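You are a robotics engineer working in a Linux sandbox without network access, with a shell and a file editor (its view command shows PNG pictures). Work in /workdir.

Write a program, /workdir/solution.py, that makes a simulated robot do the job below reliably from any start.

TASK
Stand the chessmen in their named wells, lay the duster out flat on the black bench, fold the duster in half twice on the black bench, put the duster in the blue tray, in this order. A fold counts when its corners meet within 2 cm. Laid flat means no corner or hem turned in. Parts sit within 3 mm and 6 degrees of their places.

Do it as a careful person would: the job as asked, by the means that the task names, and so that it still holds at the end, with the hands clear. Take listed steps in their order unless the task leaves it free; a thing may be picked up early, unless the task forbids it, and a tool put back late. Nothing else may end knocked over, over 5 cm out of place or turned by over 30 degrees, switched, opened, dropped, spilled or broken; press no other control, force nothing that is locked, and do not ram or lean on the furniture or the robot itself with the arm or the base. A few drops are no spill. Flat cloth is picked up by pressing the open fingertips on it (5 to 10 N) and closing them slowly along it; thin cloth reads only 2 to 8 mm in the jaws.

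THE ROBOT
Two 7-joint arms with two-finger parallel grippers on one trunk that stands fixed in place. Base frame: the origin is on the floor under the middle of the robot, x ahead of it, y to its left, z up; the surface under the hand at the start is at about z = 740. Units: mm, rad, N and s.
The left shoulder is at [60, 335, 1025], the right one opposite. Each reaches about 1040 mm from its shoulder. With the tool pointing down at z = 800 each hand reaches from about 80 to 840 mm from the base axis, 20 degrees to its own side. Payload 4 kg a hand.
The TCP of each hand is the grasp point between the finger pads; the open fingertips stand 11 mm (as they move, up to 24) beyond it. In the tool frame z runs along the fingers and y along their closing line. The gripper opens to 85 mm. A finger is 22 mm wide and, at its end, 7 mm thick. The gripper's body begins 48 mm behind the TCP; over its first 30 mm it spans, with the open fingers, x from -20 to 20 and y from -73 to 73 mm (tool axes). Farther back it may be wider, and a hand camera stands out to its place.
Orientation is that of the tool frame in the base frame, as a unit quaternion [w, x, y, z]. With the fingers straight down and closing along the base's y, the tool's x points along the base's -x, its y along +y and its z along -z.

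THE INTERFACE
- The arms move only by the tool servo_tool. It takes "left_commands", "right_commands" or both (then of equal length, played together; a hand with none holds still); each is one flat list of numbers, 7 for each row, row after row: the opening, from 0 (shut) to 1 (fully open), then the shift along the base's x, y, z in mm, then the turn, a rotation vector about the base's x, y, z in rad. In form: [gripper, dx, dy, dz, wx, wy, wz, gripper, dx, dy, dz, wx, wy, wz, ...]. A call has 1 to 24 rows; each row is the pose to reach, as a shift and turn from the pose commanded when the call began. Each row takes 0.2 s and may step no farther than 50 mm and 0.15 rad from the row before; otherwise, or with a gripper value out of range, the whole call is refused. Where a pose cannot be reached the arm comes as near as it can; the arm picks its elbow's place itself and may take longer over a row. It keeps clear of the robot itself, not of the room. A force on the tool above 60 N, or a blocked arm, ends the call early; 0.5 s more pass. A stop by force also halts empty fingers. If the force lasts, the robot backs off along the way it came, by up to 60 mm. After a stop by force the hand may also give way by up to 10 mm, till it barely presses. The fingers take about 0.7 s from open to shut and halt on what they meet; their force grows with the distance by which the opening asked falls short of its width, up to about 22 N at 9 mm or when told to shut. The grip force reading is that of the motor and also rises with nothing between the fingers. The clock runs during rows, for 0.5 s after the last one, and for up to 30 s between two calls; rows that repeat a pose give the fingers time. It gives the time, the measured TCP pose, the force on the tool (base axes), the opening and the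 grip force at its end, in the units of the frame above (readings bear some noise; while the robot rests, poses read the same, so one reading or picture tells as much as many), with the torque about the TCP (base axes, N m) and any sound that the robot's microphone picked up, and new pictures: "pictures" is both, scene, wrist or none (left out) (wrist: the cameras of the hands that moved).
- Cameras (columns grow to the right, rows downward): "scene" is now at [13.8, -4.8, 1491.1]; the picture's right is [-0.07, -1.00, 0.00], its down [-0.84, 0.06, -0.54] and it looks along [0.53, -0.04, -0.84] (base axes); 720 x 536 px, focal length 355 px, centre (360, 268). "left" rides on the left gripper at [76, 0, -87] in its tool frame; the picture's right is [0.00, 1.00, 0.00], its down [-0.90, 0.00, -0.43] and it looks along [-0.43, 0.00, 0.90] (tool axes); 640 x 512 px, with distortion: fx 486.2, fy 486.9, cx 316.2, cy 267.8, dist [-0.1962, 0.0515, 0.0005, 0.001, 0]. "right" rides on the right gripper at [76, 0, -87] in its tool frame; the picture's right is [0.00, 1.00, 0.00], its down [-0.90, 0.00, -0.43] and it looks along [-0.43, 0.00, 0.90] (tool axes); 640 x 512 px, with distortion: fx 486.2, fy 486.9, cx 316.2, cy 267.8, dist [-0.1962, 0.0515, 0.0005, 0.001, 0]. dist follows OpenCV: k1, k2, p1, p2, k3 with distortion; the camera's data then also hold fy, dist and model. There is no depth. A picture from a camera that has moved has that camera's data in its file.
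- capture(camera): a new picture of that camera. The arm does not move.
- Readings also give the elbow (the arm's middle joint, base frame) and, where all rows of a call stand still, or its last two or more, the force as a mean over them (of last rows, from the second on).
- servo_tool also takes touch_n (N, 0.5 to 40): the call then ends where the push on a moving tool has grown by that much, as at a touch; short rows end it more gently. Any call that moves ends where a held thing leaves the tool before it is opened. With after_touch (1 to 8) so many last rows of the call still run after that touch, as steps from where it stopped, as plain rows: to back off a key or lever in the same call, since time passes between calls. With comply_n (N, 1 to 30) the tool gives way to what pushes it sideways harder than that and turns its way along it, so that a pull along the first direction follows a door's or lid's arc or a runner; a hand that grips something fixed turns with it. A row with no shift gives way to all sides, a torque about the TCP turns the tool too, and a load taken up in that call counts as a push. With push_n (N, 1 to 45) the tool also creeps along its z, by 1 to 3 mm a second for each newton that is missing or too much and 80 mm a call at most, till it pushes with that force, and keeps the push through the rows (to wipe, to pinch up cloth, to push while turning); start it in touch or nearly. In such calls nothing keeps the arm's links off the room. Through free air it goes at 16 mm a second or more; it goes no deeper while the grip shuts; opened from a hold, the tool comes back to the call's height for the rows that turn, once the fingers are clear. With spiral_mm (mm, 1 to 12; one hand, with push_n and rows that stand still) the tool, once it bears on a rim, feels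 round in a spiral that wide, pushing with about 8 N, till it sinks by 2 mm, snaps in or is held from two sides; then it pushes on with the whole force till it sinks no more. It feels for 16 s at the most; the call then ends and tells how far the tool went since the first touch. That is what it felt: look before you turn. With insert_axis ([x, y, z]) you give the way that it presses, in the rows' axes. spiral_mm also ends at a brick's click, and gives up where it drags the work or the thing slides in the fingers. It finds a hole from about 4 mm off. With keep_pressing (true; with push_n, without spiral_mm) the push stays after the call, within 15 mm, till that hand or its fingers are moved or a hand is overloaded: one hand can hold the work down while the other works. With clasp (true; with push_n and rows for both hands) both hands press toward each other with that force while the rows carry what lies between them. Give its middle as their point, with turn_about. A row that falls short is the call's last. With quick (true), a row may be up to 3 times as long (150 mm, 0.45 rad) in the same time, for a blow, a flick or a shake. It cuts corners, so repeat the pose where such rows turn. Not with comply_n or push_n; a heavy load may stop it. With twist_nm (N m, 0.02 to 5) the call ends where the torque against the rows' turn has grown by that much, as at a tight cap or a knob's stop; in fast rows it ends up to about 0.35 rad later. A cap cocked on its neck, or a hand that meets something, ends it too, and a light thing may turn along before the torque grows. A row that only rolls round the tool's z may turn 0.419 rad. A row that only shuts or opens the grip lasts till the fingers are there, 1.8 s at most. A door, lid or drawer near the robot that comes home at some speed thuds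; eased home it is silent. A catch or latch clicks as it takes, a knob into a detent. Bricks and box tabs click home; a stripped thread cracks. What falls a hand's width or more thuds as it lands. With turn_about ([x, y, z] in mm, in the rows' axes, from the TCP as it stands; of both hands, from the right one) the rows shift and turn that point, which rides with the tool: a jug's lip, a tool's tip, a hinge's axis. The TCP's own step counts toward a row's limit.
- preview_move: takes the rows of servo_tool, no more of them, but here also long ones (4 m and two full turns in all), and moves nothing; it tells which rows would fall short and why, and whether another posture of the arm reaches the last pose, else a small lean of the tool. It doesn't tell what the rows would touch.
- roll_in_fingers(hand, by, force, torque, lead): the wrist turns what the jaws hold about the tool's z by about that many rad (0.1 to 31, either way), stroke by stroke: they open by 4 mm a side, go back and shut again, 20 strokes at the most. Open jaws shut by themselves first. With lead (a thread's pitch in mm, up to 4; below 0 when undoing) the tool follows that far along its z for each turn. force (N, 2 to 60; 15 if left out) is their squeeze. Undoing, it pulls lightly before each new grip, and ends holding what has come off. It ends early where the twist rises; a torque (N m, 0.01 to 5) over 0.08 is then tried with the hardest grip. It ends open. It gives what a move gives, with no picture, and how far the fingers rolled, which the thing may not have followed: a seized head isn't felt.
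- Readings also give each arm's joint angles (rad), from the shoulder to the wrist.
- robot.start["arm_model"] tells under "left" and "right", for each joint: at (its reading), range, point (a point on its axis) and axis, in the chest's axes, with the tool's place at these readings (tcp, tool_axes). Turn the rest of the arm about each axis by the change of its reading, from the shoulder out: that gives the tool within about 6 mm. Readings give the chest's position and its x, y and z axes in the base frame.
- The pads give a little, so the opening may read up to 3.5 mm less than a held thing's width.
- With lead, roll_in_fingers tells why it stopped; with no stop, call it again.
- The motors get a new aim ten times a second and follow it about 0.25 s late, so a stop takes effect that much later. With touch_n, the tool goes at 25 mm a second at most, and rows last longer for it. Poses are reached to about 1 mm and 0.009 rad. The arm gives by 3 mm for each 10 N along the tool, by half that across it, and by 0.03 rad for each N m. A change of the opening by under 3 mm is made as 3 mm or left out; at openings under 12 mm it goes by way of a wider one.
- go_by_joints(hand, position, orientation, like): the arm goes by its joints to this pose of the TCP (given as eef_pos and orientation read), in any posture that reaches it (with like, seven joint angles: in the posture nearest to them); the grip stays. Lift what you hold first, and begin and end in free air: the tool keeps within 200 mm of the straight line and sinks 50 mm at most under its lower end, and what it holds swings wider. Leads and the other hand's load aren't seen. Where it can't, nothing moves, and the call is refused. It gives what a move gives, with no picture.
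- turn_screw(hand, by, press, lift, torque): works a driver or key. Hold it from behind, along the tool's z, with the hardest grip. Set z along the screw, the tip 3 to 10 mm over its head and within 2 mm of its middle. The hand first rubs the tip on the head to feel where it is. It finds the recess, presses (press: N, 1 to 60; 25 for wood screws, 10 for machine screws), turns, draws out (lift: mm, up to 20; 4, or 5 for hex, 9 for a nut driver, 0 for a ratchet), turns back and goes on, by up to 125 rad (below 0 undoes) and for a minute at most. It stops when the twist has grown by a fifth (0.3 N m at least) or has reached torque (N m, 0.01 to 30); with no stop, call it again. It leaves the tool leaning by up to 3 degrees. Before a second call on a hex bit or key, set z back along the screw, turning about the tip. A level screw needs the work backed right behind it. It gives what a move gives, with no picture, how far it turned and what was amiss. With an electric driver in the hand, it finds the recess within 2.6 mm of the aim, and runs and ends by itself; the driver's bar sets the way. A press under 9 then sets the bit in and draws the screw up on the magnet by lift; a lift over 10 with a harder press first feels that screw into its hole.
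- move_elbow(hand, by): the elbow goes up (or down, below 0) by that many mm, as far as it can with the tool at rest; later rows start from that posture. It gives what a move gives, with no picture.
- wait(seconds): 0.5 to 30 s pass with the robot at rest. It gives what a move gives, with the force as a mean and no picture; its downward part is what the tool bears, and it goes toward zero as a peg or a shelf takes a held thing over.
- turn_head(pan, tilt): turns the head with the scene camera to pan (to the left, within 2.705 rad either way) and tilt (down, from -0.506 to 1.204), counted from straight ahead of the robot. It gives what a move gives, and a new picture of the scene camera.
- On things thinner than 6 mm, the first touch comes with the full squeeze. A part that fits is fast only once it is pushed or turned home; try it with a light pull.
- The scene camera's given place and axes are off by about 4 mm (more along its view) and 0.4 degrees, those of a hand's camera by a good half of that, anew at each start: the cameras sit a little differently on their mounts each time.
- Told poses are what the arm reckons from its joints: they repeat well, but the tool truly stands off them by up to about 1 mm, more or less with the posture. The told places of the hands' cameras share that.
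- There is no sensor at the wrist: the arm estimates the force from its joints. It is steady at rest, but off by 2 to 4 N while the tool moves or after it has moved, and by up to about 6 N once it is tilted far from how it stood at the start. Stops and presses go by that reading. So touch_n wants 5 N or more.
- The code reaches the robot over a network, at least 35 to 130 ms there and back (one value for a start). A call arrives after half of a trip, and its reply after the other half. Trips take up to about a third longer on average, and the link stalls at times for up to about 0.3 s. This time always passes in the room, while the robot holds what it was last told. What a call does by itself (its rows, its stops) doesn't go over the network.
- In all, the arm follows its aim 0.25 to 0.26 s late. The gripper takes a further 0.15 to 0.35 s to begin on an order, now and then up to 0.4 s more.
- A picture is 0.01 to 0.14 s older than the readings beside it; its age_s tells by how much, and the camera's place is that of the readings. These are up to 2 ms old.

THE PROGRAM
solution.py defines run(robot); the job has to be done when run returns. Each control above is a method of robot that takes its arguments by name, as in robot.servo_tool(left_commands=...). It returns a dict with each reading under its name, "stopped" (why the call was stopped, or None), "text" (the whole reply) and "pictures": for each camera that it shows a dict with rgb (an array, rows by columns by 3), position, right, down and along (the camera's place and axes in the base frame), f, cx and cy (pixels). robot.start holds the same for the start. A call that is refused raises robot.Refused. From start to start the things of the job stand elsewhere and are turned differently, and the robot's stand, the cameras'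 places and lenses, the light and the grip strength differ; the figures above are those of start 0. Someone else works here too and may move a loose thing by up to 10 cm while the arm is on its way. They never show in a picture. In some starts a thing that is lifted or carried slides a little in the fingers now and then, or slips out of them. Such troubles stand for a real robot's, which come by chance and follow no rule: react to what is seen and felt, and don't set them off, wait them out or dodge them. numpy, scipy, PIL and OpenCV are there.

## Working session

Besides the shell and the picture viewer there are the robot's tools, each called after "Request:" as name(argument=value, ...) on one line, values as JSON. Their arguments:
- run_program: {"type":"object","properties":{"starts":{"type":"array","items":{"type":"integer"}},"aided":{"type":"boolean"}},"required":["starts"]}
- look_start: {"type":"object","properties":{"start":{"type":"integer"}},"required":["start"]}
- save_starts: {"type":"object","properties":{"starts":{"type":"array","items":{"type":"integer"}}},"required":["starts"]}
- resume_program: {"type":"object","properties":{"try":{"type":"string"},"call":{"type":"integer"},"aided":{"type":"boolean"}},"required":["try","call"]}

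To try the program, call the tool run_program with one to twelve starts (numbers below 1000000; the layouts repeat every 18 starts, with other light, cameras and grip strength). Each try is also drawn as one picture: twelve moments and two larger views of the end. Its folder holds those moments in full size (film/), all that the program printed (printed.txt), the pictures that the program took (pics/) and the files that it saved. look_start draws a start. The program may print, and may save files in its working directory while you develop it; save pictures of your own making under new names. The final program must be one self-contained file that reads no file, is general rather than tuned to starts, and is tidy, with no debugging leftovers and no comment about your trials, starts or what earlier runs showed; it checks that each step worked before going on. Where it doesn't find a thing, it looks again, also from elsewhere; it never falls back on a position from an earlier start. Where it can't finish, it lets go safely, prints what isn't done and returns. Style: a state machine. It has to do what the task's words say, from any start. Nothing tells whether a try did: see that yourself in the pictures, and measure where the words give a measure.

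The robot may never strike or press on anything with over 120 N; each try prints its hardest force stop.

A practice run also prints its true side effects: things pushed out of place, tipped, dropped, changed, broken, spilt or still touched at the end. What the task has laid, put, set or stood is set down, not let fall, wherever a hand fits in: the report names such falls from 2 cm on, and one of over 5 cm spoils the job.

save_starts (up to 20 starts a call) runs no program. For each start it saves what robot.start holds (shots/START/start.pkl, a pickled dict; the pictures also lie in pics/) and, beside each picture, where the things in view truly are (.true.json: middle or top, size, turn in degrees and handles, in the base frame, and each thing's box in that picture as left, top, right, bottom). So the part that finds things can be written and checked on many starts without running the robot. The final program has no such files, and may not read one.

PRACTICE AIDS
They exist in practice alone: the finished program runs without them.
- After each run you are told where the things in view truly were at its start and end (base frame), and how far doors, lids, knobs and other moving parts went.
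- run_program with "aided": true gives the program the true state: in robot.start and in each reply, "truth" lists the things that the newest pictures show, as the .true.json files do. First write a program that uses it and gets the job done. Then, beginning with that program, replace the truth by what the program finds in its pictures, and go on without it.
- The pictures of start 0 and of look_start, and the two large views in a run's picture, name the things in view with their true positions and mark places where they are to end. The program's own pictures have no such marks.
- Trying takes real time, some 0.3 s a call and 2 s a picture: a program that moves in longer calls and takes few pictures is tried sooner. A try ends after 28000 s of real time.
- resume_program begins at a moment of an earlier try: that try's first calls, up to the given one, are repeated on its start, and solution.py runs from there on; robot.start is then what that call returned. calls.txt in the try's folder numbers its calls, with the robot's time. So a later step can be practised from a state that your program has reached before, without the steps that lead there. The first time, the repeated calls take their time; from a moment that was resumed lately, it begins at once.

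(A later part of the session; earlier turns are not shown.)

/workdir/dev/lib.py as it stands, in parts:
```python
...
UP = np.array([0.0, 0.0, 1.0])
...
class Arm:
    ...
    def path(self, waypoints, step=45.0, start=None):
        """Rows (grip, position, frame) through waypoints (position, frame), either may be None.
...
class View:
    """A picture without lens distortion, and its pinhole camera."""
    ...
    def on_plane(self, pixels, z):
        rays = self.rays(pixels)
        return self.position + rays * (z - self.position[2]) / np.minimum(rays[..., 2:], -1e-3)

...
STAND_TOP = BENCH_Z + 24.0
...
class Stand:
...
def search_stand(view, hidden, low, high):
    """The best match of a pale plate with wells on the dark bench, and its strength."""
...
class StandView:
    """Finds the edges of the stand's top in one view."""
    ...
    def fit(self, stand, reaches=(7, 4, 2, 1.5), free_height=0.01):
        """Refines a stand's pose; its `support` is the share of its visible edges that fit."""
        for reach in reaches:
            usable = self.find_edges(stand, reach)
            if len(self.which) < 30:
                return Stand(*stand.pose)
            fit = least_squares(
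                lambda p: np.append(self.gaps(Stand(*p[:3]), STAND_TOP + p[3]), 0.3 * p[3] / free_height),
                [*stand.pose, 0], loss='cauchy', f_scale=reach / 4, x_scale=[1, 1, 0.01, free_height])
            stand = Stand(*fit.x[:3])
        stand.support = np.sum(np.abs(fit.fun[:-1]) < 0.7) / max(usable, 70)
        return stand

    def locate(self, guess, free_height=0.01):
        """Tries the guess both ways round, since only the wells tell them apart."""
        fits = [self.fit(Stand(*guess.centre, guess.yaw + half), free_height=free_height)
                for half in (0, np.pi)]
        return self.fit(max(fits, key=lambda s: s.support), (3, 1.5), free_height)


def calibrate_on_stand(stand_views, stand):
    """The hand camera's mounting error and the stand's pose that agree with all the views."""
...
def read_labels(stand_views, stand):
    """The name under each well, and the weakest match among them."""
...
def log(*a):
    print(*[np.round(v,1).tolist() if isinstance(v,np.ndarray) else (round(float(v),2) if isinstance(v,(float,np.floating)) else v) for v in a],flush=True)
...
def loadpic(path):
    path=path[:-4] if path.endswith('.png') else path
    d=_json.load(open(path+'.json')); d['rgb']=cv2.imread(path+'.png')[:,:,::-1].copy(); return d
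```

```bash
cd /workdir && cat src/k_chessjob.py dev/dbg.py dev/e.py dev/build.sh
```

```text
# ---------------------------------------------------------------- the job

CAMERA_IN_TOOL = np.array([76.0, 0.0, -87.0])
PAD_HALF_LENGTH = 19.0
LEANS = np.radians([0, 10, -10, 20, -20, 30, -30])


def surface_points(man):
    """Points about 6 mm apart that enclose a chessman."""
    ring = heading(np.arange(10) * np.pi / 5).T
    levels = np.append(np.arange(0, man.kind.height, 6.0), man.kind.height)
    points = []
    for z in levels:
        near = man.kind.points[np.abs(man.kind.points[:, 2] - z) < 4]
        radius = np.hypot(near[:, 0], near[:, 1]).max() if len(near) else 10.0
        points.append(at_height(radius * ring, z))
    return man.place(np.concatenate(points))


def grasp_pose(kind, foot, yaw, lean):
    """The hand's pose for holding a standing chessman by its head."""
    frame = tool_frame(yaw, lean)
    pad_middle = foot + (kind.tip_height + PAD_HALF_LENGTH) * UP
    return pad_middle - (fingertip_reach(kind.width) - PAD_HALF_LENGTH) * frame[:, 2], frame


class Workplace:
    """What is known about the bench, and safe ways over it."""

    def __init__(self, robot):
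        self.body = Body(robot)
        self.left, self.right = self.body.arms
        self.stand = self.leaflet = None
        self.loose = []    # chessmen on the bench
        self.seated = {}   # chessmen by well
        self.spots = []    # red things not yet looked at closely

    def seated_man(self, well):
        man = self.seated[well]
        return Man(man.kind, self.stand.place(WELLS[well], WELL_FLOOR), turn_z(self.stand.yaw) @ man.frame)

    @property
    def men(self):
        return self.loose + [self.seated_man(well) for well in self.seated]

    def obstacles(self, but=None):
        """Points on everything that the hands must keep clear of."""
        points = [surface_points(man) for man in self.men if man is not but]
        for spot in self.spots:
            points += [surface_points(Man(KINDS['KING'], at_height(spot, BENCH_Z), np.eye(3)))]
        if self.stand:
            points.append(self.stand.place(Plan(-STAND_HALF, STAND_HALF + 1, 10).points.reshape(-1, 2)))
        if self.leaflet:
            points.append(self.leaflet.points)
        return np.concatenate(points) if points else np.zeros((0, 3))

    def travel(self, arm, goal, frame, load=None, but=None, step=45.0):
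        """Goes up, over and down to a pose, at the lowest height that is clear.

        `load` holds points of what is carried, in the tool frame.
        """
        goal, start, points = np.asarray(goal, float), arm.position, self.obstacles(but)
        outward = unit((start + goal)[:2] / 2 - arm.shoulder[:2])

        def safe(position, row_frame):
            span = arm.posture(position, row_frame)[0]
            if not 250 < span < 728 or hand_clearance(position, row_frame, arm.grip, points) < 14:
                return False
            if load is None:
                return True
            carried = position + load @ row_frame.T
            near = points[np.linalg.norm(points - carried.mean(0), axis=1) < 80]
            return not len(near) or np.linalg.norm(near[:, None] - carried, axis=2).min() > 14

        lowest = min(start[2], goal[2])
        for rise, bow in itertools.product(np.arange(0, 330, 20), (0, 70)):
            height = lowest + rise
            first, last = at_height(start, max(height, start[2])), at_height(goal, max(height, goal[2]))
            across = [(last, frame)]
            if bow:
                across.insert(0, ((first + last) / 2 + at_height(bow * outward, 0), None))
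            if all(safe(*row[1:]) for row in arm.path(across, 25.0, start=first)):
                ends = [(first, None)] if first[2] > start[2] + 1 else []
                return arm.move(*ends, *across, *([(goal, frame)] if last[2] > goal[2] + 1 else []), step=step)
        raise Setback(f'no clear way for the {arm.name} hand')

    def park(self, *arms):
        """Takes the hands out of the head camera's view of the bench."""
        for arm in arms or self.body.arms:
            place = np.array([380.0, 560.0 if arm is self.left else -480.0, 1060.0])
            if np.linalg.norm(arm.position - place) > 20:
                self.travel(arm, place, tool_frame(arm.side * np.pi / 2))

    def look_poses(self, arm, target, distance, slant, yaws):
        """Hand poses from which its camera sees the target `slant` off the vertical."""
        points, poses = self.obstacles(), []
        for yaw in yaws:
            frame = tool_frame(yaw, max(slant - 0.42, 0))
            eye = target + distance * at_height(-np.sin(slant) * heading(yaw), np.cos(slant))
            position = eye - frame @ CAMERA_IN_TOOL
            if arm.can_reach(position, frame) and hand_clearance(position, frame, arm.grip, points) > 18:
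                poses.append((yaw, position, frame))
        return poses

    def effort(self, arm, position, frame):
        """A measure of how far the wrist must turn for a pose, and of how near its limit it gets."""
        roll = arm.posture(position, frame)[2]
        return abs(roll - arm.roll) + 4 * max(abs(roll - np.pi) - 2.3, 0)


class Chess(Workplace):
    """States that stand the chessmen in their wells. The left hand does this work."""

    def __init__(self, robot):
        super().__init__(robot)
        self.labels = None
        self.man = self.well = self.grasp = self.held = None

    def survey(self):
        """Looks over the bench with the head camera."""
        self.park()
        view = self.body.aim_head((480, 170, BENCH_Z))
        hidden = robot_in(view, self.body)
        stand, strength = search_stand(view, hidden, (250, -350), (850, 700))
        if strength < 0.3:
            raise Setback('the stand is not to be seen')
        if not self.stand or np.linalg.norm(stand.centre - self.stand.centre) > 25:
            half_turns = np.round((self.stand.yaw - stand.yaw) / np.pi) if self.stand else 0
            self.stand = Stand(*stand.centre, stand.yaw + np.pi * half_turns)
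        self.leaflet = find_leaflet(view, hidden | grow(silhouette(view, [stand.solid]), 3)) or self.leaflet
        red = red_mask(view) & ~hidden
        if self.leaflet:
            red &= ~silhouette(view, [self.leaflet.solid]) | ~grow(white_mask(view, hidden), 3)
            red &= ~ndimage.binary_erosion(silhouette(view, [self.leaflet.solid]), iterations=8)
        self.loose = [man for man in self.loose
                      if grow(red, 3)[silhouette(view, man.parts) & ~hidden].mean() > 0.7]
        self.spots = red_spots(view, red & ~self.known_red(view, 4))
        log('survey',self.stand.pose,'spots',np.array(self.spots),'leaflet',self.leaflet and self.leaflet.solid[:2,:2]) #DBG
        return self.calibrate if self.labels is None else self.identify

    def known_red(self, view, margin):
        return grow(silhouette(view, [part for man in self.men for part in man.parts]), margin)

    def stand_view(self):
        view = self.body.look('left')
        return StandView(view, fingers_in(view, self.left))

    def calibrate(self):
        """Measures the stand and the hand camera's mounting from all round, and reads the labels."""
        arm, stand, views = self.left, self.stand, []
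        arm.set_grip(FULL_OPENING)
        self.body.mount_errors.pop('left', None)
        base = bearing(stand.centre - arm.shoulder[:2])
        for roll, distance in ((0.8, 270), (2.35, 240), (3.9, 270), (5.45, 240)):
            yaws = base + roll + np.array([0, 0.3, -0.3, 0.6, -0.6])
            poses = self.look_poses(arm, stand.place((0, 0)), distance, 0.36, yaws)
            if not poses:
                continue
            self.travel(arm, *poses[0][1:])
            seen = self.stand_view()
            guess, _ = search_stand(seen.view, ~seen.clear, stand.centre - 120, stand.centre + 120)
            found = seen.locate(guess, free_height=3)
            log('calib view',found.pose[:2],np.degrees(found.yaw),found.support) #DBG
            if found.support > 0.6:
                if np.linalg.norm(found.centre - stand.centre) > 12:
                    views = []
                self.stand = stand = found
                views.append(seen)
        if len(views) < 3:
            raise Setback('the stand could not be measured')
        error, stand, gap = calibrate_on_stand(views, stand)
        labels, match = read_labels(views, stand)
        log('calib',np.round(error[:3],2).tolist(),np.degrees(error[3:]).round(2).tolist(),stand.pose[:2],np.degrees(stand.yaw),'gap',gap,labels,match) #DBG
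        if gap > 0.8 or match < 0.15:
            raise Setback('the stand could not be read')
        self.body.mount_errors['left'], self.stand, self.labels = error, stand, labels
        return self.identify

    def red_view(self):
        view = self.body.look('left')
        return RedView(view, fingers_in(view, self.left) | yellow_mask(view))

    def identify(self):
        """Looks at a red thing from the side to tell which chessman it is."""
        if not self.spots:
            return self.choose
        arm = self.left
        spot = min(self.spots, key=lambda s: np.linalg.norm(s - arm.position[:2]))
        others = [s for s in self.spots if s is not spot] + [man.position[:2] for man in self.men]

        def crowding(yaw):
            offsets = (np.reshape(others, (-1, 2)) - spot) @ turn_z(yaw)[:2, :2]
            return np.sum((np.abs(offsets[:, 0]) < 115) * np.maximum(42 - np.abs(offsets[:, 1]), 0))

        poses = self.look_poses(arm, at_height(spot, BENCH_Z + 30), 260, 0.8, np.arange(24) * np.pi / 12)
        for _ in range(3):
            if not poses:
                break
            yaw, position, frame = min(poses, key=lambda p: crowding(p[0]) + 3 * self.effort(arm, *p[1:]))
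            poses = [p for p in poses if abs(wrap(p[0] - yaw)) > 0.7]
            self.travel(arm, position, frame)
            self.recognise(self.red_view())
            if not any(s is spot for s in self.spots):
                return self.identify
        self.spots = [s for s in self.spots if s is not spot]
        return self.identify

    def recognise(self, red):
        """Adds the chessmen that this view shows beyond doubt."""
        view = red.view
        known = self.known_red(view, 3)
        for pixels in blobs(red.mask, 300):
            rows = pixels[:, 1], pixels[:, 0]
            place = view.on_plane(pixels.mean(0), BENCH_Z + 25)
            offset = place - view.position
            if (known[rows].mean() > 0.3 or not red.clear[rows].all() or np.linalg.norm(offset) > 380
                    or np.hypot(*offset[:2]) < -0.7 * offset[2]):
                continue
            fits = standing_men(red, pixels, KINDS.values())
            best, rival = fits[0], next(man for man in fits if man.kind is not fits[0].kind)
            explained = grow(silhouette(view, best.parts), 3)[rows].mean()
            log('  fit',best.kind.name,best.position[:2],np.degrees(best.facing),best.misfit,rival.kind.name,rival.misfit,explained) #DBG
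            if best.misfit < 0.45 and rival.misfit > 1.4 * best.misfit and explained > 0.97:
                best.sighting = red
                self.loose.append(best)
                self.spots = [s for s in self.spots if np.linalg.norm(s - best.middle[:2]) > 35]

    def choose(self):
        """Picks the next chessman, in the leaflet's order, with its well and the way to hold it."""
        free = [well for well in range(len(WELLS)) if well not in self.seated]
        if not free:
            return self.inspect
        options = []
        for man, well in itertools.product(self.loose, free):
            rank = list(KINDS).index(man.kind.name)
            if self.labels[well] == man.kind.name and not any(o[0] < rank for o in options):
                plan = self.plan_transfer(man, well)
                if plan:
                    options.append((rank, plan[0], man, well, plan[1]))
        if not options:
            raise Setback('no chessman that is still wanted can be taken')
        _, cost, self.man, self.well, self.grasp = min(options, key=lambda o: o[:2])
        log('choose',self.man.kind.name,self.man.position[:2],'well',self.well,np.degrees(np.array(self.grasp)),cost) #DBG
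        return self.take

    def grasp_cost(self, kind, foot, yaw, lean, opening, points):
        position, frame = grasp_pose(kind, foot, yaw, lean)
        if not all(self.left.can_reach(position + rise * UP, frame) for rise in (0, 110)):
            return np.inf
        gap = hand_clearance(position, frame, opening, points)
        roll = self.left.posture(position, frame)[2]
        return np.inf if gap < 2.5 else 40 / min(gap, 16) + 2 * max(abs(roll - np.pi) - 2.2, 0)

    def plan_transfer(self, man, well):
        """The cheapest (cost, (yaw to take it, lean, yaw to set it)), or None."""
        kind, points = man.kind, self.obstacles(but=man)
        seat = self.stand.place(WELLS[well], WELL_FLOOR)
        offsets = np.arange(2) * np.pi if kind.name == 'KNIGHT' else np.arange(24) * np.pi / 12
        best = (np.inf, None)
        for lean in LEANS:
            if best[0] < 5 + 12 * abs(lean):
                break
            takes = [self.grasp_cost(kind, man.position, man.facing + o, lean, kind.width + 14, points)
                     for o in offsets]
            sets = [self.grasp_cost(kind, seat, self.stand.yaw + o, lean, kind.width + 9, points)
                    for o in offsets]
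            for (a, take), (b, put) in itertools.product(zip(offsets, takes), zip(offsets, sets)):
                if kind.facets and abs(wrap(a - b, 2 * np.pi / kind.facets)) > 0.01:
                    continue
                twist = abs(wrap(man.facing + a - self.stand.yaw - b))
                cost = take + put + 12 * abs(lean) + 0.3 * twist
                if cost < best[0]:
                    best = (cost, (a, lean, b))
        return best if best[1] else None

    def take(self):
        """Closes in on the chessman with a look at each stage, grips it and lifts it."""
        arm, man, (offset, lean, _) = self.left, self.man, self.grasp
        kind = man.kind
        arm.grip = FULL_OPENING
        for rise in (110, kind.height - kind.tip_height + 12):
            position, frame = grasp_pose(kind, man.position, man.facing + offset, lean)
            if rise > 100:
                self.travel(arm, position + rise * UP, frame)
            else:
                arm.move((position + rise * UP, frame), grip=kind.width + 14)
            red = self.red_view()
            seen = fit_man(man, [red], SLIDING[:3 if kind.facets else 2])
            log('  hover',seen.position[:2],np.degrees(seen.facing),seen.misfit) #DBG
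            if seen.misfit > 0.9 or np.linalg.norm(seen.position - man.position) > 5:
                self.loose.remove(man)
                self.spots.append(man.position[:2])
                raise Setback(f'the {kind.name.lower()} is not where it was')
            man.position, man.frame = seen.position, seen.frame
        position, frame = grasp_pose(kind, man.position, man.facing + offset, lean)
        arm.move((position + rise * UP, frame))
        if arm.shift(-rise * UP, step=8, touch_n=9):
            raise Setback('the hand met something on the way down')
        arm.set_grip(kind.width + 3)
        arm.set_grip(0)
        brief(arm,'  gripped') #DBG
        self.loose.remove(man)
        if not -4.5 < arm.opening - kind.width < 3:
            raise Setback(f'the {kind.name.lower()} is not in the fingers')
        if kind.facets:
            man.frame = turn_z(swing_and_yaw(arm.frame)[1] - offset)
        man = fit_man(man, [self.red_view()], SLIDING[:2])
        self.hold(man)
        log('  standing in grip',self.held.position,man.misfit) #DBG
        arm.shift(30 * UP, step=15)
        return self.carry

    def hold(self, man):
        """Notes a chessman's pose in the tool frame."""
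        arm = self.left
        self.held = Man(man.kind, (man.position - arm.position) @ arm.frame, arm.frame.T @ man.frame)

    def in_hand(self):
        arm, held = self.left, self.held
        return Man(held.kind, arm.position + arm.frame @ held.position, arm.frame @ held.frame)

    def check_hold(self, red):
        """Measures how the chessman now sits in the fingers."""
        arm, man = self.left, self.in_hand()
        x, y, z = arm.frame.T
        pivot = arm.position + 8 * z - man.position
        freedom = [[*x, 0, 0, 0], [*y, 0, 0, 0], [*z, 0, 0, 0],
                   [*np.cross(pivot, 0.02 * y), *0.02 * y], [*np.cross(pivot, 0.02 * x), *0.02 * x]]
        seen = fit_man(man, [red], freedom, rounds=4, stiffness=[3, 10, 1, 1, 5])
        log('  in hand',(seen.position-man.position)@arm.frame,np.degrees(rotvec_of(seen.frame@man.frame.T)@arm.frame),seen.misfit,'o',arm.opening) #DBG
        return seen

    def carry(self):
        """Brings the chessman over its well and lines it up by sight."""
        arm, (_, lean, offset) = self.left, self.grasp
        self.check_hold(self.red_view())
        frame = tool_frame(self.stand.yaw + offset, lean)
        load = surface_points(self.held)
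        for gap in (45, 5):
            foot = self.stand.place(WELLS[self.well], STAND_TOP + gap)
            if gap > 10:
                self.travel(arm, foot - frame @ self.held.position, frame, load, step=35)
            else:
                arm.move((foot - frame @ self.held.position, frame), step=20)
            red = self.red_view()
            self.check_hold(red)
            stand = StandView(red.view, ~red.clear).fit(self.stand, (4, 2, 1.5))
            log('  stand',stand.pose[:2],np.degrees(stand.yaw),stand.support) #DBG
            if stand.support < 0.5:
                raise Setback('the stand is not where it was')
            self.stand = stand
        return self.seat

    def seat(self):
        """Lowers the chessman into its well, lets go and looks at the result."""
        arm, kind = self.left, self.held.kind
        for _ in range(3):
            miss = self.stand.place(WELLS[self.well], 0) - at_height(self.in_hand().position, 0)
            log('  miss',np.round(miss,2).tolist()) #DBG
            if np.linalg.norm(miss) < 0.35:
                break
            arm.shift(miss)
        arm.shift((WELL_FLOOR - 4 - self.in_hand().position[2]) * UP, step=3, touch_n=7)
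        brief(arm,'  down'); log('  foot',self.in_hand().position,self.stand.place(WELLS[self.well])) #DBG
        if self.in_hand().position[2] > STAND_TOP - 5:
            raise Setback('the chessman did not go into its well')
        arm.set_grip(kind.width + 9)
        self.seated[self.well] = Man(kind, np.zeros(3), np.eye(3))
        self.held = None
        arm.shift((kind.height - kind.tip_height + 50) * UP, step=20)
        seen = fit_man(self.seated_man(self.well), [self.red_view()], SLIDING)
        log('  seated',self.stand.local(seen.position)-WELLS[self.well],np.degrees(wrap(seen.facing-self.stand.yaw)),seen.misfit,'t',self.body.readings['t'],'rt',_time.time()-_T0) #DBG
        return self.choose

    def inspect(self):
        self.park()
        return None


# ---- DEV ONLY
import time as _time, json as _json
_T0=_time.time()
def log(*a):
    print(*[np.round(v,1).tolist() if isinstance(v,np.ndarray) else (round(float(v),2) if isinstance(v,(float,np.floating)) else v) for v in a],flush=True)
def brief(arm,tag=''):
    r=arm.body.readings; log(tag,'t',r['t'],arm.name[0],arm.position,'F',arm.reading('contact_force'),'o',arm.opening,'g',arm.reading('grip_force'),(r['stopped'] or '')[:40],'rt',round(_time.time()-_T0))
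def truth(body,name='duster',cam='scene'):
    if cam: body.look(cam)
    out=[t for t in body.readings.get('truth',[]) if t['name']==name]
    if name=='duster':
        if not out: return None
        t=out[0]; log('duster',np.array(t['own_corners']).astype(int).tolist(),'open',t['lies_open'],'top',t['top_z'],'t',body.readings['t'],'rt',round(_time.time()-_T0)); return np.array(t['own_corners'],float)
    return out
def loadpic(path):
    path=path[:-4] if path.endswith('.png') else path
    d=_json.load(open(path+'.json')); d['rgb']=cv2.imread(path+'.png')[:,:,::-1].copy(); return d
def run(robot):
    job=Chess(robot); state=job.survey
    while state:
        state=state()
#!/bin/bash
# build.sh [experiment.py] : concatenates the sources into solution.py
cd /workdir
cat src/*.py dev/dbg.py > dev/lib.py
if [ -n "$1" ]; then cat dev/lib.py $1 > solution.py; else cat src/*.py > solution.py; fi
python3 -m py_compile solution.py
```

```bash
cd /workdir && python3 - <<'E'
import re
s=open('src/f_stand.py').read()
s=s.replace("""            stand = Stand(*fit.x[:3])
        stand.support""","""            stand = Stand(*fit.x[:3])
            self.view.position = self.view.position - fit.x[3] * UP
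        stand.support""")
s=s.replace("""        fits = [self.fit(Stand(*guess.centre, guess.yaw + half), free_height=free_height)
                for half in (0, np.pi)]
        return self.fit(max(fits, key=lambda s: s.support), (3, 1.5), free_height)""","""        position, fits = self.view.position, []
        for half in (0, np.pi):
            fits.append(self.fit(Stand(*guess.centre, guess.yaw + half), free_height=free_height))
            self.view.position = position
        return self.fit(max(fits, key=lambda s: s.support), (5, 3, 1.5), free_height)""")
open('src/f_stand.py','w').write(s)
E
dev/build.sh dev/e.py; ls runs/009_start2/pics; cat > /tmp/t.py <<'E'
import sys; sys.path.insert(0,'dev')
from lib import *
import glob
views=[]
for f in sorted(glob.glob('runs/009_start2/pics/*left.png'))[1:]:
    v=View(loadpic(f)); hid=np.zeros(v.valid.shape,bool); hid[400:]=True
    seen=StandView(v,hid)
    c=v.on_plane(v.centre,STAND_TOP)[:2]
    g,_=search_stand(v,~seen.clear,c-120,c+120)
    s=seen.locate(g,3); log(f,s.pose,s.support); views.append(seen)
e,s,gap=calibrate_on_stand(views,s); print(e,s.pose,gap,read_labels(views,s))
E
python3 /tmp/t.py; cat shots/2/pics/*scene.true.json | head -50
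```

```text
000_left.json
000_left.png
000_right.json
000_right.png
000_scene.json
000_scene.png
005_scene.json
005_scene.png
008_left.json
008_left.png
011_left.json
011_left.png
013_left.json
013_left.png
016_left.json
016_left.png
runs/009_start2/pics/008_left.png [532.6, 347.2, 3.6] 1.0
runs/009_start2/pics/011_left.png [537.6, 345.3, 3.6] 1.0
runs/009_start2/pics/013_left.png [539.6, 350.0, 3.6] 1.0
runs/009_start2/pics/016_left.png [534.8, 352.3, 3.6] 1.0
[-1.73729633e+00  7.67314342e-01  6.13095437e+00 -2.41701194e-04
  4.31298008e-04  1.69878292e-03] [536.10613501 348.7165541    3.62053389] 0.06483275353743476 (['BISHOP', 'QUEEN', 'KING', 'BISHOP', 'ROOK', 'KNIGHT', 'KNIGHT', 'ROOK'], np.float64(0.8793166900578183))
{"time_s": 0.0, "things": [{"name": "cream show stand", "centre": [536.0, 348.0, 752.0], "size": [210.0, 120.0, 24.0], "yaw": -153.0, "tilt": 0, "foot_top_z": [740.0, 764.0], "box": [205, 128, 277, 213]}, {"name": "red bishop", "centre": [384.0, 375.0, 771.0], "size": [28.0, 28.0, 63.0], "yaw": -88.0, "tilt": 0, "foot_top_z": [740.0, 803.0], "box": [205, 209, 223, 229]}, {"name": "red queen", "centre": [285.0, 439.0, 779.0], "size": [28.0, 28.0, 78.0], "yaw": -148.0, "tilt": 0, "foot_top_z": [740.0, 817.0], "box": [158, 242, 185, 265]}, {"name": "red king", "centre": [308.0, 561.0, 786.0], "size": [28.0, 28.0, 92.0], "yaw": -20.0, "tilt": 0, "foot_top_z": [740.0, 832.0], "box": [103, 225, 137, 252]}, {"name": "red bishop", "centre": [270.0, 332.0, 771.0], "size": [28.0, 28.0, 63.0], "yaw": 26.0, "tilt": 0, "foot_top_z": [740.0, 803.0], "box": [211, 257, 230, 275]}, {"name": "red rook", "centre": [381.0, 543.0, 766.0], "size": [28.0, 28.0, 52.0], "yaw": 86.0, "tilt": 0, "foot_top_z": [740.0, 792.0], "box": [130, 204, 153, 225]}, {"name": "red knight",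 "centre": [494.0, 529.0, 769.0], "size": [30.0, 28.0, 58.0], "yaw": -169.0, "tilt": 0, "foot_top_z": [740.0, 798.0], "box": [152, 165, 173, 185]}, {"name": "red knight", "centre": [326.0, 343.0, 769.0], "size": [30.0, 28.0, 58.0], "yaw": 58.0, "tilt": 0, "foot_top_z": [740.0, 798.0], "box": [211, 234, 231, 253]}, {"name": "red rook", "centre": [386.0, 286.0, 766.0], "size": [28.0, 28.0, 52.0], "yaw": -3.0, "tilt": 0, "foot_top_z": [740.0, 792.0], "box": [243, 211, 260, 231]}, {"name": "duster", "centre": [566.0, 137.0, 760.0], "corners": [[593.0, 28.0, 748.0], [603.0, 258.0, 756.0], [523.0, 245.0, 770.0], [559.0, 27.0, 743.0]], "top_z": 798.0, "own_corners": [[603.0, 106.0, 741.0], [564.0, 43.0, 741.0], [525.0, 126.0, 773.0], [602.0, 208.0, 741.0]], "lies_open": 0.22, "box": [275, 147, 372, 181]}, {"name": "tray", "top": [440.0, -280.0, 744.0], "size": [214.0, 214.0], "yaw": -90.0}, {"name": "leaflet", "centre": [841.0, 344.0, 873.0], "size": [420.0, 193.0, 265.0], "yaw": -87.0, "tilt": 0, "foot_top_z": [740.0, 1005.0], "box": [156, 0, 341, 111]}, {"name": "blue tray", "centre": [440.0, -280.0, 751.0], "size": [220.0, 220.0, 22.0], "yaw": -90.0, "tilt": 0, "foot_top_z": [740.0, 762.0], "box": [447, 178, 549, 270]}]}
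```

Request:
run_program(starts=[2,7], aided=true)

```text
start 2: the program crashed; ended at 110 s after 82 calls; force stops 0; side effects: cm bishop0 is still touched; picture: runs/010_start2/film.png
truly, at the start (base frame, mm): cream show stand middle [536.0, 348.0, 752.0], turned -153.0 degrees; red bishop middle [384.0, 375.0, 771.0], turned -88.0 degrees; red queen middle [285.0, 439.0, 779.0], turned -148.0 degrees; red king middle [308.0, 561.0, 786.0], turned -20.0 degrees; red bishop middle [270.0, 332.0, 771.0], turned 26.0 degrees; red rook middle [381.0, 543.0, 766.0], turned 86.0 degrees; red knight middle [494.0, 529.0, 769.0], turned -169.0 degrees; red knight middle [326.0, 343.0, 769.0], turned 58.0 degrees; red rook middle [386.0, 286.0, 766.0], turned -3.0 degrees; duster middle [566.0, 137.0, 760.0], its own corners [[603.0, 106.0, 741.0], [564.0, 43.0, 741.0], [525.0, 126.0, 773.0], [602.0, 208.0, 741.0]], 22% lying open; tray top [440.0, -280.0, 744.0], turned -90.0 degrees; leaflet middle [841.0, 344.0, 873.0], turned -87.0 degrees; blue tray middle [440.0, -280.0, 751.0], turned -90.0 degrees
truly, at the end (base frame, mm): cream show stand middle [536.0, 348.0, 752.0], turned -153.0 degrees; red bishop middle [619.0, 351.0, 800.0], turned -90.0 degrees; red queen middle [575.0, 328.0, 795.0], turned -149.0 degrees; red king middle [531.0, 305.0, 802.0], turned -15.0 degrees; red bishop middle [270.0, 332.0, 771.0], turned 26.0 degrees; red rook middle [381.0, 543.0, 766.0], turned 86.0 degrees; red knight middle [494.0, 529.0, 769.0], turned -169.0 degrees; red knight middle [326.0, 343.0, 769.0], turned 58.0 degrees; red rook middle [386.0, 286.0, 766.0], turned -3.0 degrees; duster middle [566.0, 137.0, 760.0], its own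 corners [[603.0, 106.0, 741.0], [564.0, 43.0, 741.0], [525.0, 126.0, 773.0], [602.0, 208.0, 741.0]], 22% lying open; tray top [440.0, -280.0, 744.0], turned -90.0 degrees; leaflet middle [841.0, 344.0, 873.0], turned -87.0 degrees; blue tray middle [440.0, -280.0, 751.0], turned -90.0 degrees
23 ROOK 0.79 1.0
choose KING [308.0, 560.6] well 2 [105.0, 0.0, 255.0] 5.03
  hover [307.9, 561.2] -7.8 0.39
  hover [308.0, 561.0] -7.8 0.33
  gripped t 57.2 l [308.3, 560.4, 811.1] F [-1.3, 1.3, 0.8] o 22.3 g 29.6  rt 45
  standing in grip [-0.6, 0.3, 71.1] 0.27
  in hand [0.3, 0.0, 0.3] [-0.0, -0.1, 0.0] 0.32 o 22.3
  in hand [0.2, 0.2, 1.1] [0.1, -0.2, -0.0] 0.37 o 22.3
  stand [536.1, 348.6] 207.44 1.0
  in hand [0.1, 0.3, 0.5] [-0.0, -0.2, 0.0] 0.5 o 22.3
  stand [535.9, 348.6] 207.47 1.0
  miss [0.73, -0.58, 0.0]
  miss [-0.67, 0.32, 0.0]
  miss [0.05, 0.53, 0.0]
  down t 67.6 l [530.5, 304.6, 827.0] F [-1.5, 1.6, 1.4] o 22.1 g 29.4 stopped in row 7 (left hand): the force  rt 55
  foot [530.2, 305.5, 755.9] [530.3, 305.1, 764.0]
  seated [-0.0, -2.0] -1.63 0.55 t 70.4 rt 58.54
choose QUEEN [284.1, 439.7] well 1 [225.0, 0.0, 15.0] 5.0
  hover [284.1, 439.4] -1.72 0.3
  hover [284.6, 439.5] -1.72 0.3
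  gripped t 82.4 l [284.7, 439.4, 808.2] F [-1.2, 1.5, 0.8] o 22.1 g 29.6  rt 67
  standing in grip [-0.2, 0.1, 68.2] 0.21
  in hand [0.5, -0.0, -0.5] [0.1, 0.2, -0.0] 0.26 o 22.1
  in hand [-0.0, 0.6, -0.0] [-0.4, -0.1, -0.0] 0.56 o 22.1
  stand [536.1, 348.1] 207.39 1.0
  in hand [-0.2, -0.3, 0.4] [0.2, -0.4, 0.0] 0.26 o 22.1
  stand [535.9, 348.5] 207.4 1.0
  miss [-0.93, -0.13, 0.0]
  miss [-0.03, 0.27, 0.0]
  down t 91.1 l [574.3, 328.0, 823.9] F [-1.6, 0.6, 0.3] o 22.1 g 29.4 stopped in row 7 (left hand): the force  rt 76
  foot [574.5, 327.5, 755.7] [574.7, 328.0, 764.0]
  seated [2.4, -0.3] -2.04 0.72 t 94.1 rt 78.53
choose BISHOP [384.1, 375.5] well 0 [195.0, 0.0, 345.0] 5.01
  hover [383.5, 375.4] -0.6 0.2
  hover [383.8, 375.3] -0.6 0.13
  gripped t 104.3 l [384.4, 375.4, 793.9] F [-1.4, 2.6, 0.1] o 20.4 g 29.7  rt 86
  standing in grip [-0.7, -0.1, 53.9] 0.13
  in hand [-0.1, -0.1, -0.1] [0.1, -0.1, -0.0] 0.14 o 20.4
  in hand [-0.0, -0.3, -0.0] [0.1, -0.1, -0.0] 0.19 o 20.4
  stand [535.9, 348.6] 207.44 0.94
  in hand [-0.7, -0.2, 0.3] [0.2, -0.9, -0.0] 0.2 o 20.4
  stand [535.9, 348.4] 207.4 0.47
Traceback (most recent call last):
  File "solution.py", line 1247, in run
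    state=state()
  File "solution.py", line 1197, in carry
    raise Setback('the stand is not where it was')
<run_path>.Setback: the stand is not where it was

start 7: the program crashed; ended at 205 s after 171 calls; force stops 0; side effects: none; picture: runs/010_start7/film.png
truly, at the start (base frame, mm): cream show stand middle [552.0, 364.0, 752.0], turned -156.0 degrees; red bishop middle [311.0, 402.0, 771.0], turned 77.0 degrees; red queen middle [526.0, 179.0, 779.0], turned 151.0 degrees; red king middle [375.0, 319.0, 786.0], turned 57.0 degrees; red bishop middle [324.0, 131.0, 771.0], turned 97.0 degrees; red rook middle [376.0, 421.0, 766.0], turned 127.0 degrees; red knight middle [421.0, 92.0, 769.0], turned 98.0 degrees; red knight middle [590.0, 197.0, 769.0], turned 94.0 degrees; red rook middle [385.0, 155.0, 766.0], turned 93.0 degrees; duster middle [537.0, -66.0, 763.0], its own corners [[577.0, -82.0, 747.0], [545.0, -154.0, 741.0], [491.0, -85.0, 741.0], [558.0, 34.0, 741.0]], 19% lying open; black bench top [660.0, -70.0, 740.0], turned -90.0 degrees; tray top [490.0, -430.0, 744.0], turned -90.0 degrees; leaflet middle [839.0, 207.0, 873.0], turned -76.0 degrees
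truly, at the end (base frame, mm): cream show stand middle [552.0, 364.0, 752.0], turned -156.0 degrees; red bishop middle [636.0, 362.0, 787.0], turned 71.0 degrees; red queen middle [590.0, 342.0, 795.0], turned 145.0 degrees; red king middle [375.0, 319.0, 786.0], turned 57.0 degrees; red bishop middle [498.0, 300.0, 787.0], turned 89.0 degrees; red knight middle [566.0, 393.0, 785.0], turned -156.0 degrees; red knight middle [521.0, 372.0, 785.0], turned -155.0 degrees; red rook middle [475.0, 351.0, 782.0], turned 99.0 degrees; duster middle [537.0, -66.0, 763.0], its own corners [[577.0, -82.0, 747.0], [545.0, -154.0, 741.0], [491.0, -85.0, 741.0], [558.0, 34.0, 741.0]], 19% lying open; black bench top [660.0, -70.0, 740.0], turned -90.0 degrees; tray top [490.0, -430.0, 744.0], turned -90.0 degrees; blue tray middle [490.0, -430.0, 751.0], turned -90.0 degrees; leaflet middle [839.0, 207.0, 873.0], turned -76.0 degrees
, -0.4, 0.6] [0.3, 1.2, 0.0] 0.07 o 13.3
  stand [551.6, 364.1] 204.37 1.0
  in hand [1.5, -0.1, 0.5] [0.1, 1.3, 0.0] 0.07 o 13.3
  stand [551.6, 364.0] 204.37 1.0
  miss [0.86, 0.35, 0.0]
  miss [-0.44, 0.15, 0.0]
  miss [-0.54, 0.25, 0.0]
  down t 158.8 l [565.5, 393.0, 814.4] F [1.2, 1.1, 0.4] o 13.3 g 20.8 stopped in row 7 (left hand): the force  rt 134
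  foot [565.4, 392.7, 758.3] [566.1, 392.6, 764.0]
  seated [2.2, -0.7] -0.34 0.29 t 161.4 rt 136.42
choose ROOK [376.0, 420.8] well 4 [150.0, 0.0, 330.0] 6.0
  hover [375.6, 421.2] 26.95 0.28
  hover [375.6, 421.0] 26.95 0.39
  gripped t 170.4 l [375.8, 420.5, 796.3] F [-0.4, -0.2, -0.4] o 22.8 g 20.9  rt 143
  standing in grip [-0.3, -0.4, 56.3] 0.17
  in hand [0.4, 0.2, -0.1] [-0.1, 0.4, -0.0] 0.15 o 22.8
  in hand [0.0, 0.3, -0.2] [-0.2, 0.1, -0.0] 0.22 o 22.8
  stand [551.6, 364.0] 204.43 0.9
  in hand [0.2, 0.2, -0.0] [-0.1, 0.2, 0.0] 0.19 o 22.8
  stand [551.2, 364.1] 204.38 0.53
  miss [-0.37, -0.49, 0.0]
  miss [-0.06, -0.49, 0.0]
  miss [-0.56, 0.61, 0.0]
  down t 180.8 l [611.0, 413.4, 812.4] F [1.7, 0.0, -0.4] o 22.8 g 20.4 stopped in row 7 (left hand): the force  rt 153
  foot [611.1, 413.7, 756.1] [611.2, 413.3, 764.0]
  seated [2.5, -1.3] 6.5 0.48 t 183.4 rt 155.85
choose ROOK [384.3, 155.8] well 7 [165.0, 0.0, 330.0] 6.02
  hover [384.4, 155.4] 3.85 0.26
  hover [384.2, 155.8] 3.85 0.33
  gripped t 193.2 l [384.2, 156.6, 796.7] F [0.2, 0.2, -1.3] o 22.4 g 20.9  rt 163
  standing in grip [0.2, -0.2, 56.7] 0.23
  in hand [0.0, 0.3, -0.5] [-0.4, 0.1, -0.0] 0.23 o 22.4
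  in hand [0.3, 0.1, -0.1] [-0.2, 0.3, 0.0] 0.22 o 22.4
  stand [551.7, 364.0] 204.46 1.0
  in hand [-0.2, 0.3, -0.4] [-0.3, -0.1, -0.0] 0.16 o 22.4
  stand [551.3, 363.7] 204.46 0.96
  miss [-0.72, 0.89, 0.0]
  miss [0.09, 0.19, 0.0]
  down t 201.8 l [474.8, 351.1, 812.9] F [0.9, 0.7, 0.0] o 22.4 g 20.5 stopped in row 8 (left hand): the force  rt 174
  foot [475.2, 350.8, 756.2] [474.8, 350.9, 764.0]
  seated [2.5, -1.2] -13.2 0.4 t 204.4 rt 176.75
Traceback (most recent call last):
  File "solution.py", line 1247, in run
    state=state()
  File "solution.py", line 1088, in choose
    raise Setback('no chessman that is still wanted can be taken')
<run_path>.Setback: no chessman that is still wanted can be taken
```

```bash
cd /workdir && head -50 runs/010_start7/printed.txt; head -30 runs/010_start2/printed.txt
```

```text
survey [555.0, 369.0, 0.4] spots [[561.2, 193.5], [385.8, 331.1], [379.1, 427.4], [312.6, 407.1], [387.6, 160.6], [422.6, 97.4], [323.1, 135.5]] leaflet [[799.5, -18.6], [704.5, 402.6]]
calib view [554.9, 365.4] 204.49 1.0
calib view [550.4, 366.9] 204.57 1.0
calib view [548.9, 362.6] 204.53 1.0
calib view [552.9, 361.1] 204.61 1.0
calib [0.39, -1.38, -2.72] [0.13, 0.17, 0.2] [551.8, 363.9] 204.39 gap 0.09 ['BISHOP', 'QUEEN', 'KING', 'BISHOP', 'ROOK', 'KNIGHT', 'KNIGHT', 'ROOK'] 0.72
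  fit KING [374.7, 318.7] 13.06 0.47 QUEEN 0.68 1.0
  fit BISHOP [310.4, 401.6] -0.85 0.25 KNIGHT 0.66 1.0
  fit KING [373.8, 319.1] -6.41 0.66 QUEEN 0.79 0.99
  fit ROOK [375.3, 421.1] 23.22 0.58 KNIGHT 0.85 1.0
  fit ROOK [383.2, 154.0] 0.9 0.49 KNIGHT 0.82 1.0
  fit KING [375.1, 319.4] 15.12 0.41 QUEEN 0.57 1.0
  fit ROOK [376.0, 420.8] 26.95 0.36 KNIGHT 0.67 1.0
  fit KNIGHT [421.0, 91.4] 95.94 0.18 ROOK 0.81 1.0
  fit BISHOP [323.9, 132.0] 1.67 0.19 KNIGHT 0.65 1.0
  fit ROOK [384.3, 155.8] 3.85 0.26 KNIGHT 0.7 1.0
  fit QUEEN [526.2, 179.3] 1.76 0.25 KNIGHT 0.66 1.0
  fit KNIGHT [589.9, 195.9] 96.92 0.26 BISHOP 0.95 1.0
choose QUEEN [526.2, 179.3] well 1 [90.0, 0.0, 240.0] 5.04
  hover [525.8, 179.1] 1.76 0.32
  hover [525.7, 179.3] 1.76 0.28
  gripped t 53.4 l [526.1, 178.6, 807.7] F [0.5, -0.5, -1.0] o 22.1 g 20.9  rt 42
  standing in grip [-0.7, 0.2, 67.7] 0.2
  in hand [-0.3, 0.0, -0.1] [-0.1, -0.3, -0.0] 0.16 o 22.1
  in hand [-0.3, 0.2, 0.3] [-0.2, -0.4, -0.0] 0.15 o 22.1
  stand [552.1, 364.4] 204.42 1.0
  in hand [-0.0, 0.4, 0.6] [-0.3, -0.1, 0.0] 0.25 o 22.1
  stand [551.8, 364.3] 204.36 1.0
  miss [-0.78, -0.56, 0.0]
  miss [0.32, 0.14, 0.0]
  miss [0.22, 0.04, 0.0]
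  down t 62.3 l [589.4, 341.2, 823.9] F [0.4, 0.1, 0.3] o 22.1 g 20.7 stopped in row 8 (left hand): the force  rt 52
  foot [589.4, 342.2, 756.2] [589.4, 341.8, 764.0]
  seated [-0.6, -1.9] -0.77 0.47 t 65.2 rt 54.3
choose BISHOP [310.4, 401.6] well 0 [195.0, 0.0, 345.0] 5.03
  hover [310.4, 401.4] -0.85 0.16
  hover [310.1, 401.5] -0.85 0.17
  gripped t 76.5 l [310.2, 402.3, 795.0] F [0.5, -0.8, -1.2] o 20.7 g 21.6  rt 62
  standing in grip [-0.1, -0.4, 55.0] 0.25
  in hand [0.1, -0.0, 0.5] [0.1, -0.1, -0.0] 0.28 o 20.7
  in hand [0.2, 0.3, 0.2] [-0.2, 0.1, 0.0] 0.23 o 20.7
  stand [551.7, 364.2] 204.36 0.94
  in hand [-0.0, 0.1, 0.2] [0.0, -0.2, 0.0] 0.18 o 20.7
  stand [551.6, 364.4] 204.35 0.59
  miss [0.31, 0.91, 0.0]
  miss [0.4, -0.28, 0.0]
  miss [-0.09, -0.39, 0.0]
  down t 88.0 l [635.6, 362.0, 811.2] F [-0.1, -0.4, 0.1] o 20.7 g 21.0 stopped in row 7 (left hand): the force  rt 73
  foot [635.3, 362.2, 756.2] [634.8, 362.5, 764.0]
  seated [1.9, -0.0] 0.34 0.29 t 90.8 rt 75.19
survey [537.0, 357.0, 0.5] spots [[315.0, 585.4], [287.9, 456.3], [381.4, 554.7], [268.6, 339.6], [385.9, 294.6], [323.9, 349.6], [495.3, 539.7], [382.3, 382.4]] leaflet [[766.2, 135.0], [745.8, 569.0]]
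calib view [532.7, 347.3] 207.51 1.0
calib view [537.5, 345.3] 207.55 1.0
calib view [539.6, 350.0] 207.51 1.0
calib view [534.7, 352.2] 207.56 1.0
calib [-1.67, 0.8, 6.12] [-0.0, 0.01, 0.11] [536.1, 348.7] 207.42 gap 0.07 ['BISHOP', 'QUEEN', 'KING', 'BISHOP', 'ROOK', 'KNIGHT', 'KNIGHT', 'ROOK'] 0.88
  fit BISHOP [269.9, 331.9] 0.35 0.17 KNIGHT 0.78 1.0
  fit KNIGHT [325.4, 342.7] 60.04 0.26 ROOK 1.03 1.0
  fit BISHOP [384.1, 375.5] -0.6 0.23 KNIGHT 0.66 1.0
  fit ROOK [385.6, 286.0] -2.52 0.27 KNIGHT 0.7 1.0
  fit ROOK [380.4, 543.1] -2.1 0.32 KNIGHT 0.82 1.0
  fit QUEEN [284.1, 439.7] -1.72 0.3 KNIGHT 0.78 1.0
  fit KING [308.0, 560.6] -7.8 0.41 QUEEN 0.63 1.0
  fit KNIGHT [494.3, 529.2] -170.65 0.23 ROOK 0.79 1.0
choose KING [308.0, 560.6] well 2 [105.0, 0.0, 255.0] 5.03
  hover [307.9, 561.2] -7.8 0.39
  hover [308.0, 561.0] -7.8 0.33
  gripped t 57.2 l [308.3, 560.4, 811.1] F [-1.3, 1.3, 0.8] o 22.3 g 29.6  rt 45
  standing in grip [-0.6, 0.3, 71.1] 0.27
  in hand [0.3, 0.0, 0.3] [-0.0, -0.1, 0.0] 0.32 o 22.3
  in hand [0.2, 0.2, 1.1] [0.1, -0.2, -0.0] 0.37 o 22.3
  stand [536.1, 348.6] 207.44 1.0
  in hand [0.1, 0.3, 0.5] [-0.0, -0.2, 0.0] 0.5 o 22.3
  stand [535.9, 348.6] 207.47 1.0
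  miss [0.73, -0.58, 0.0]
  miss [-0.67, 0.32, 0.0]
  miss [0.05, 0.53, 0.0]
  down t 67.6 l [530.5, 304.6, 827.0] F [-1.5, 1.6, 1.4] o 22.1 g 29.4 stopped in row 7 (left hand): the force  rt 55
  foot [530.2, 305.5, 755.9] [530.3, 305.1, 764.0]
  seated [-0.0, -2.0] -1.63 0.55 t 70.4 rt 58.54
```

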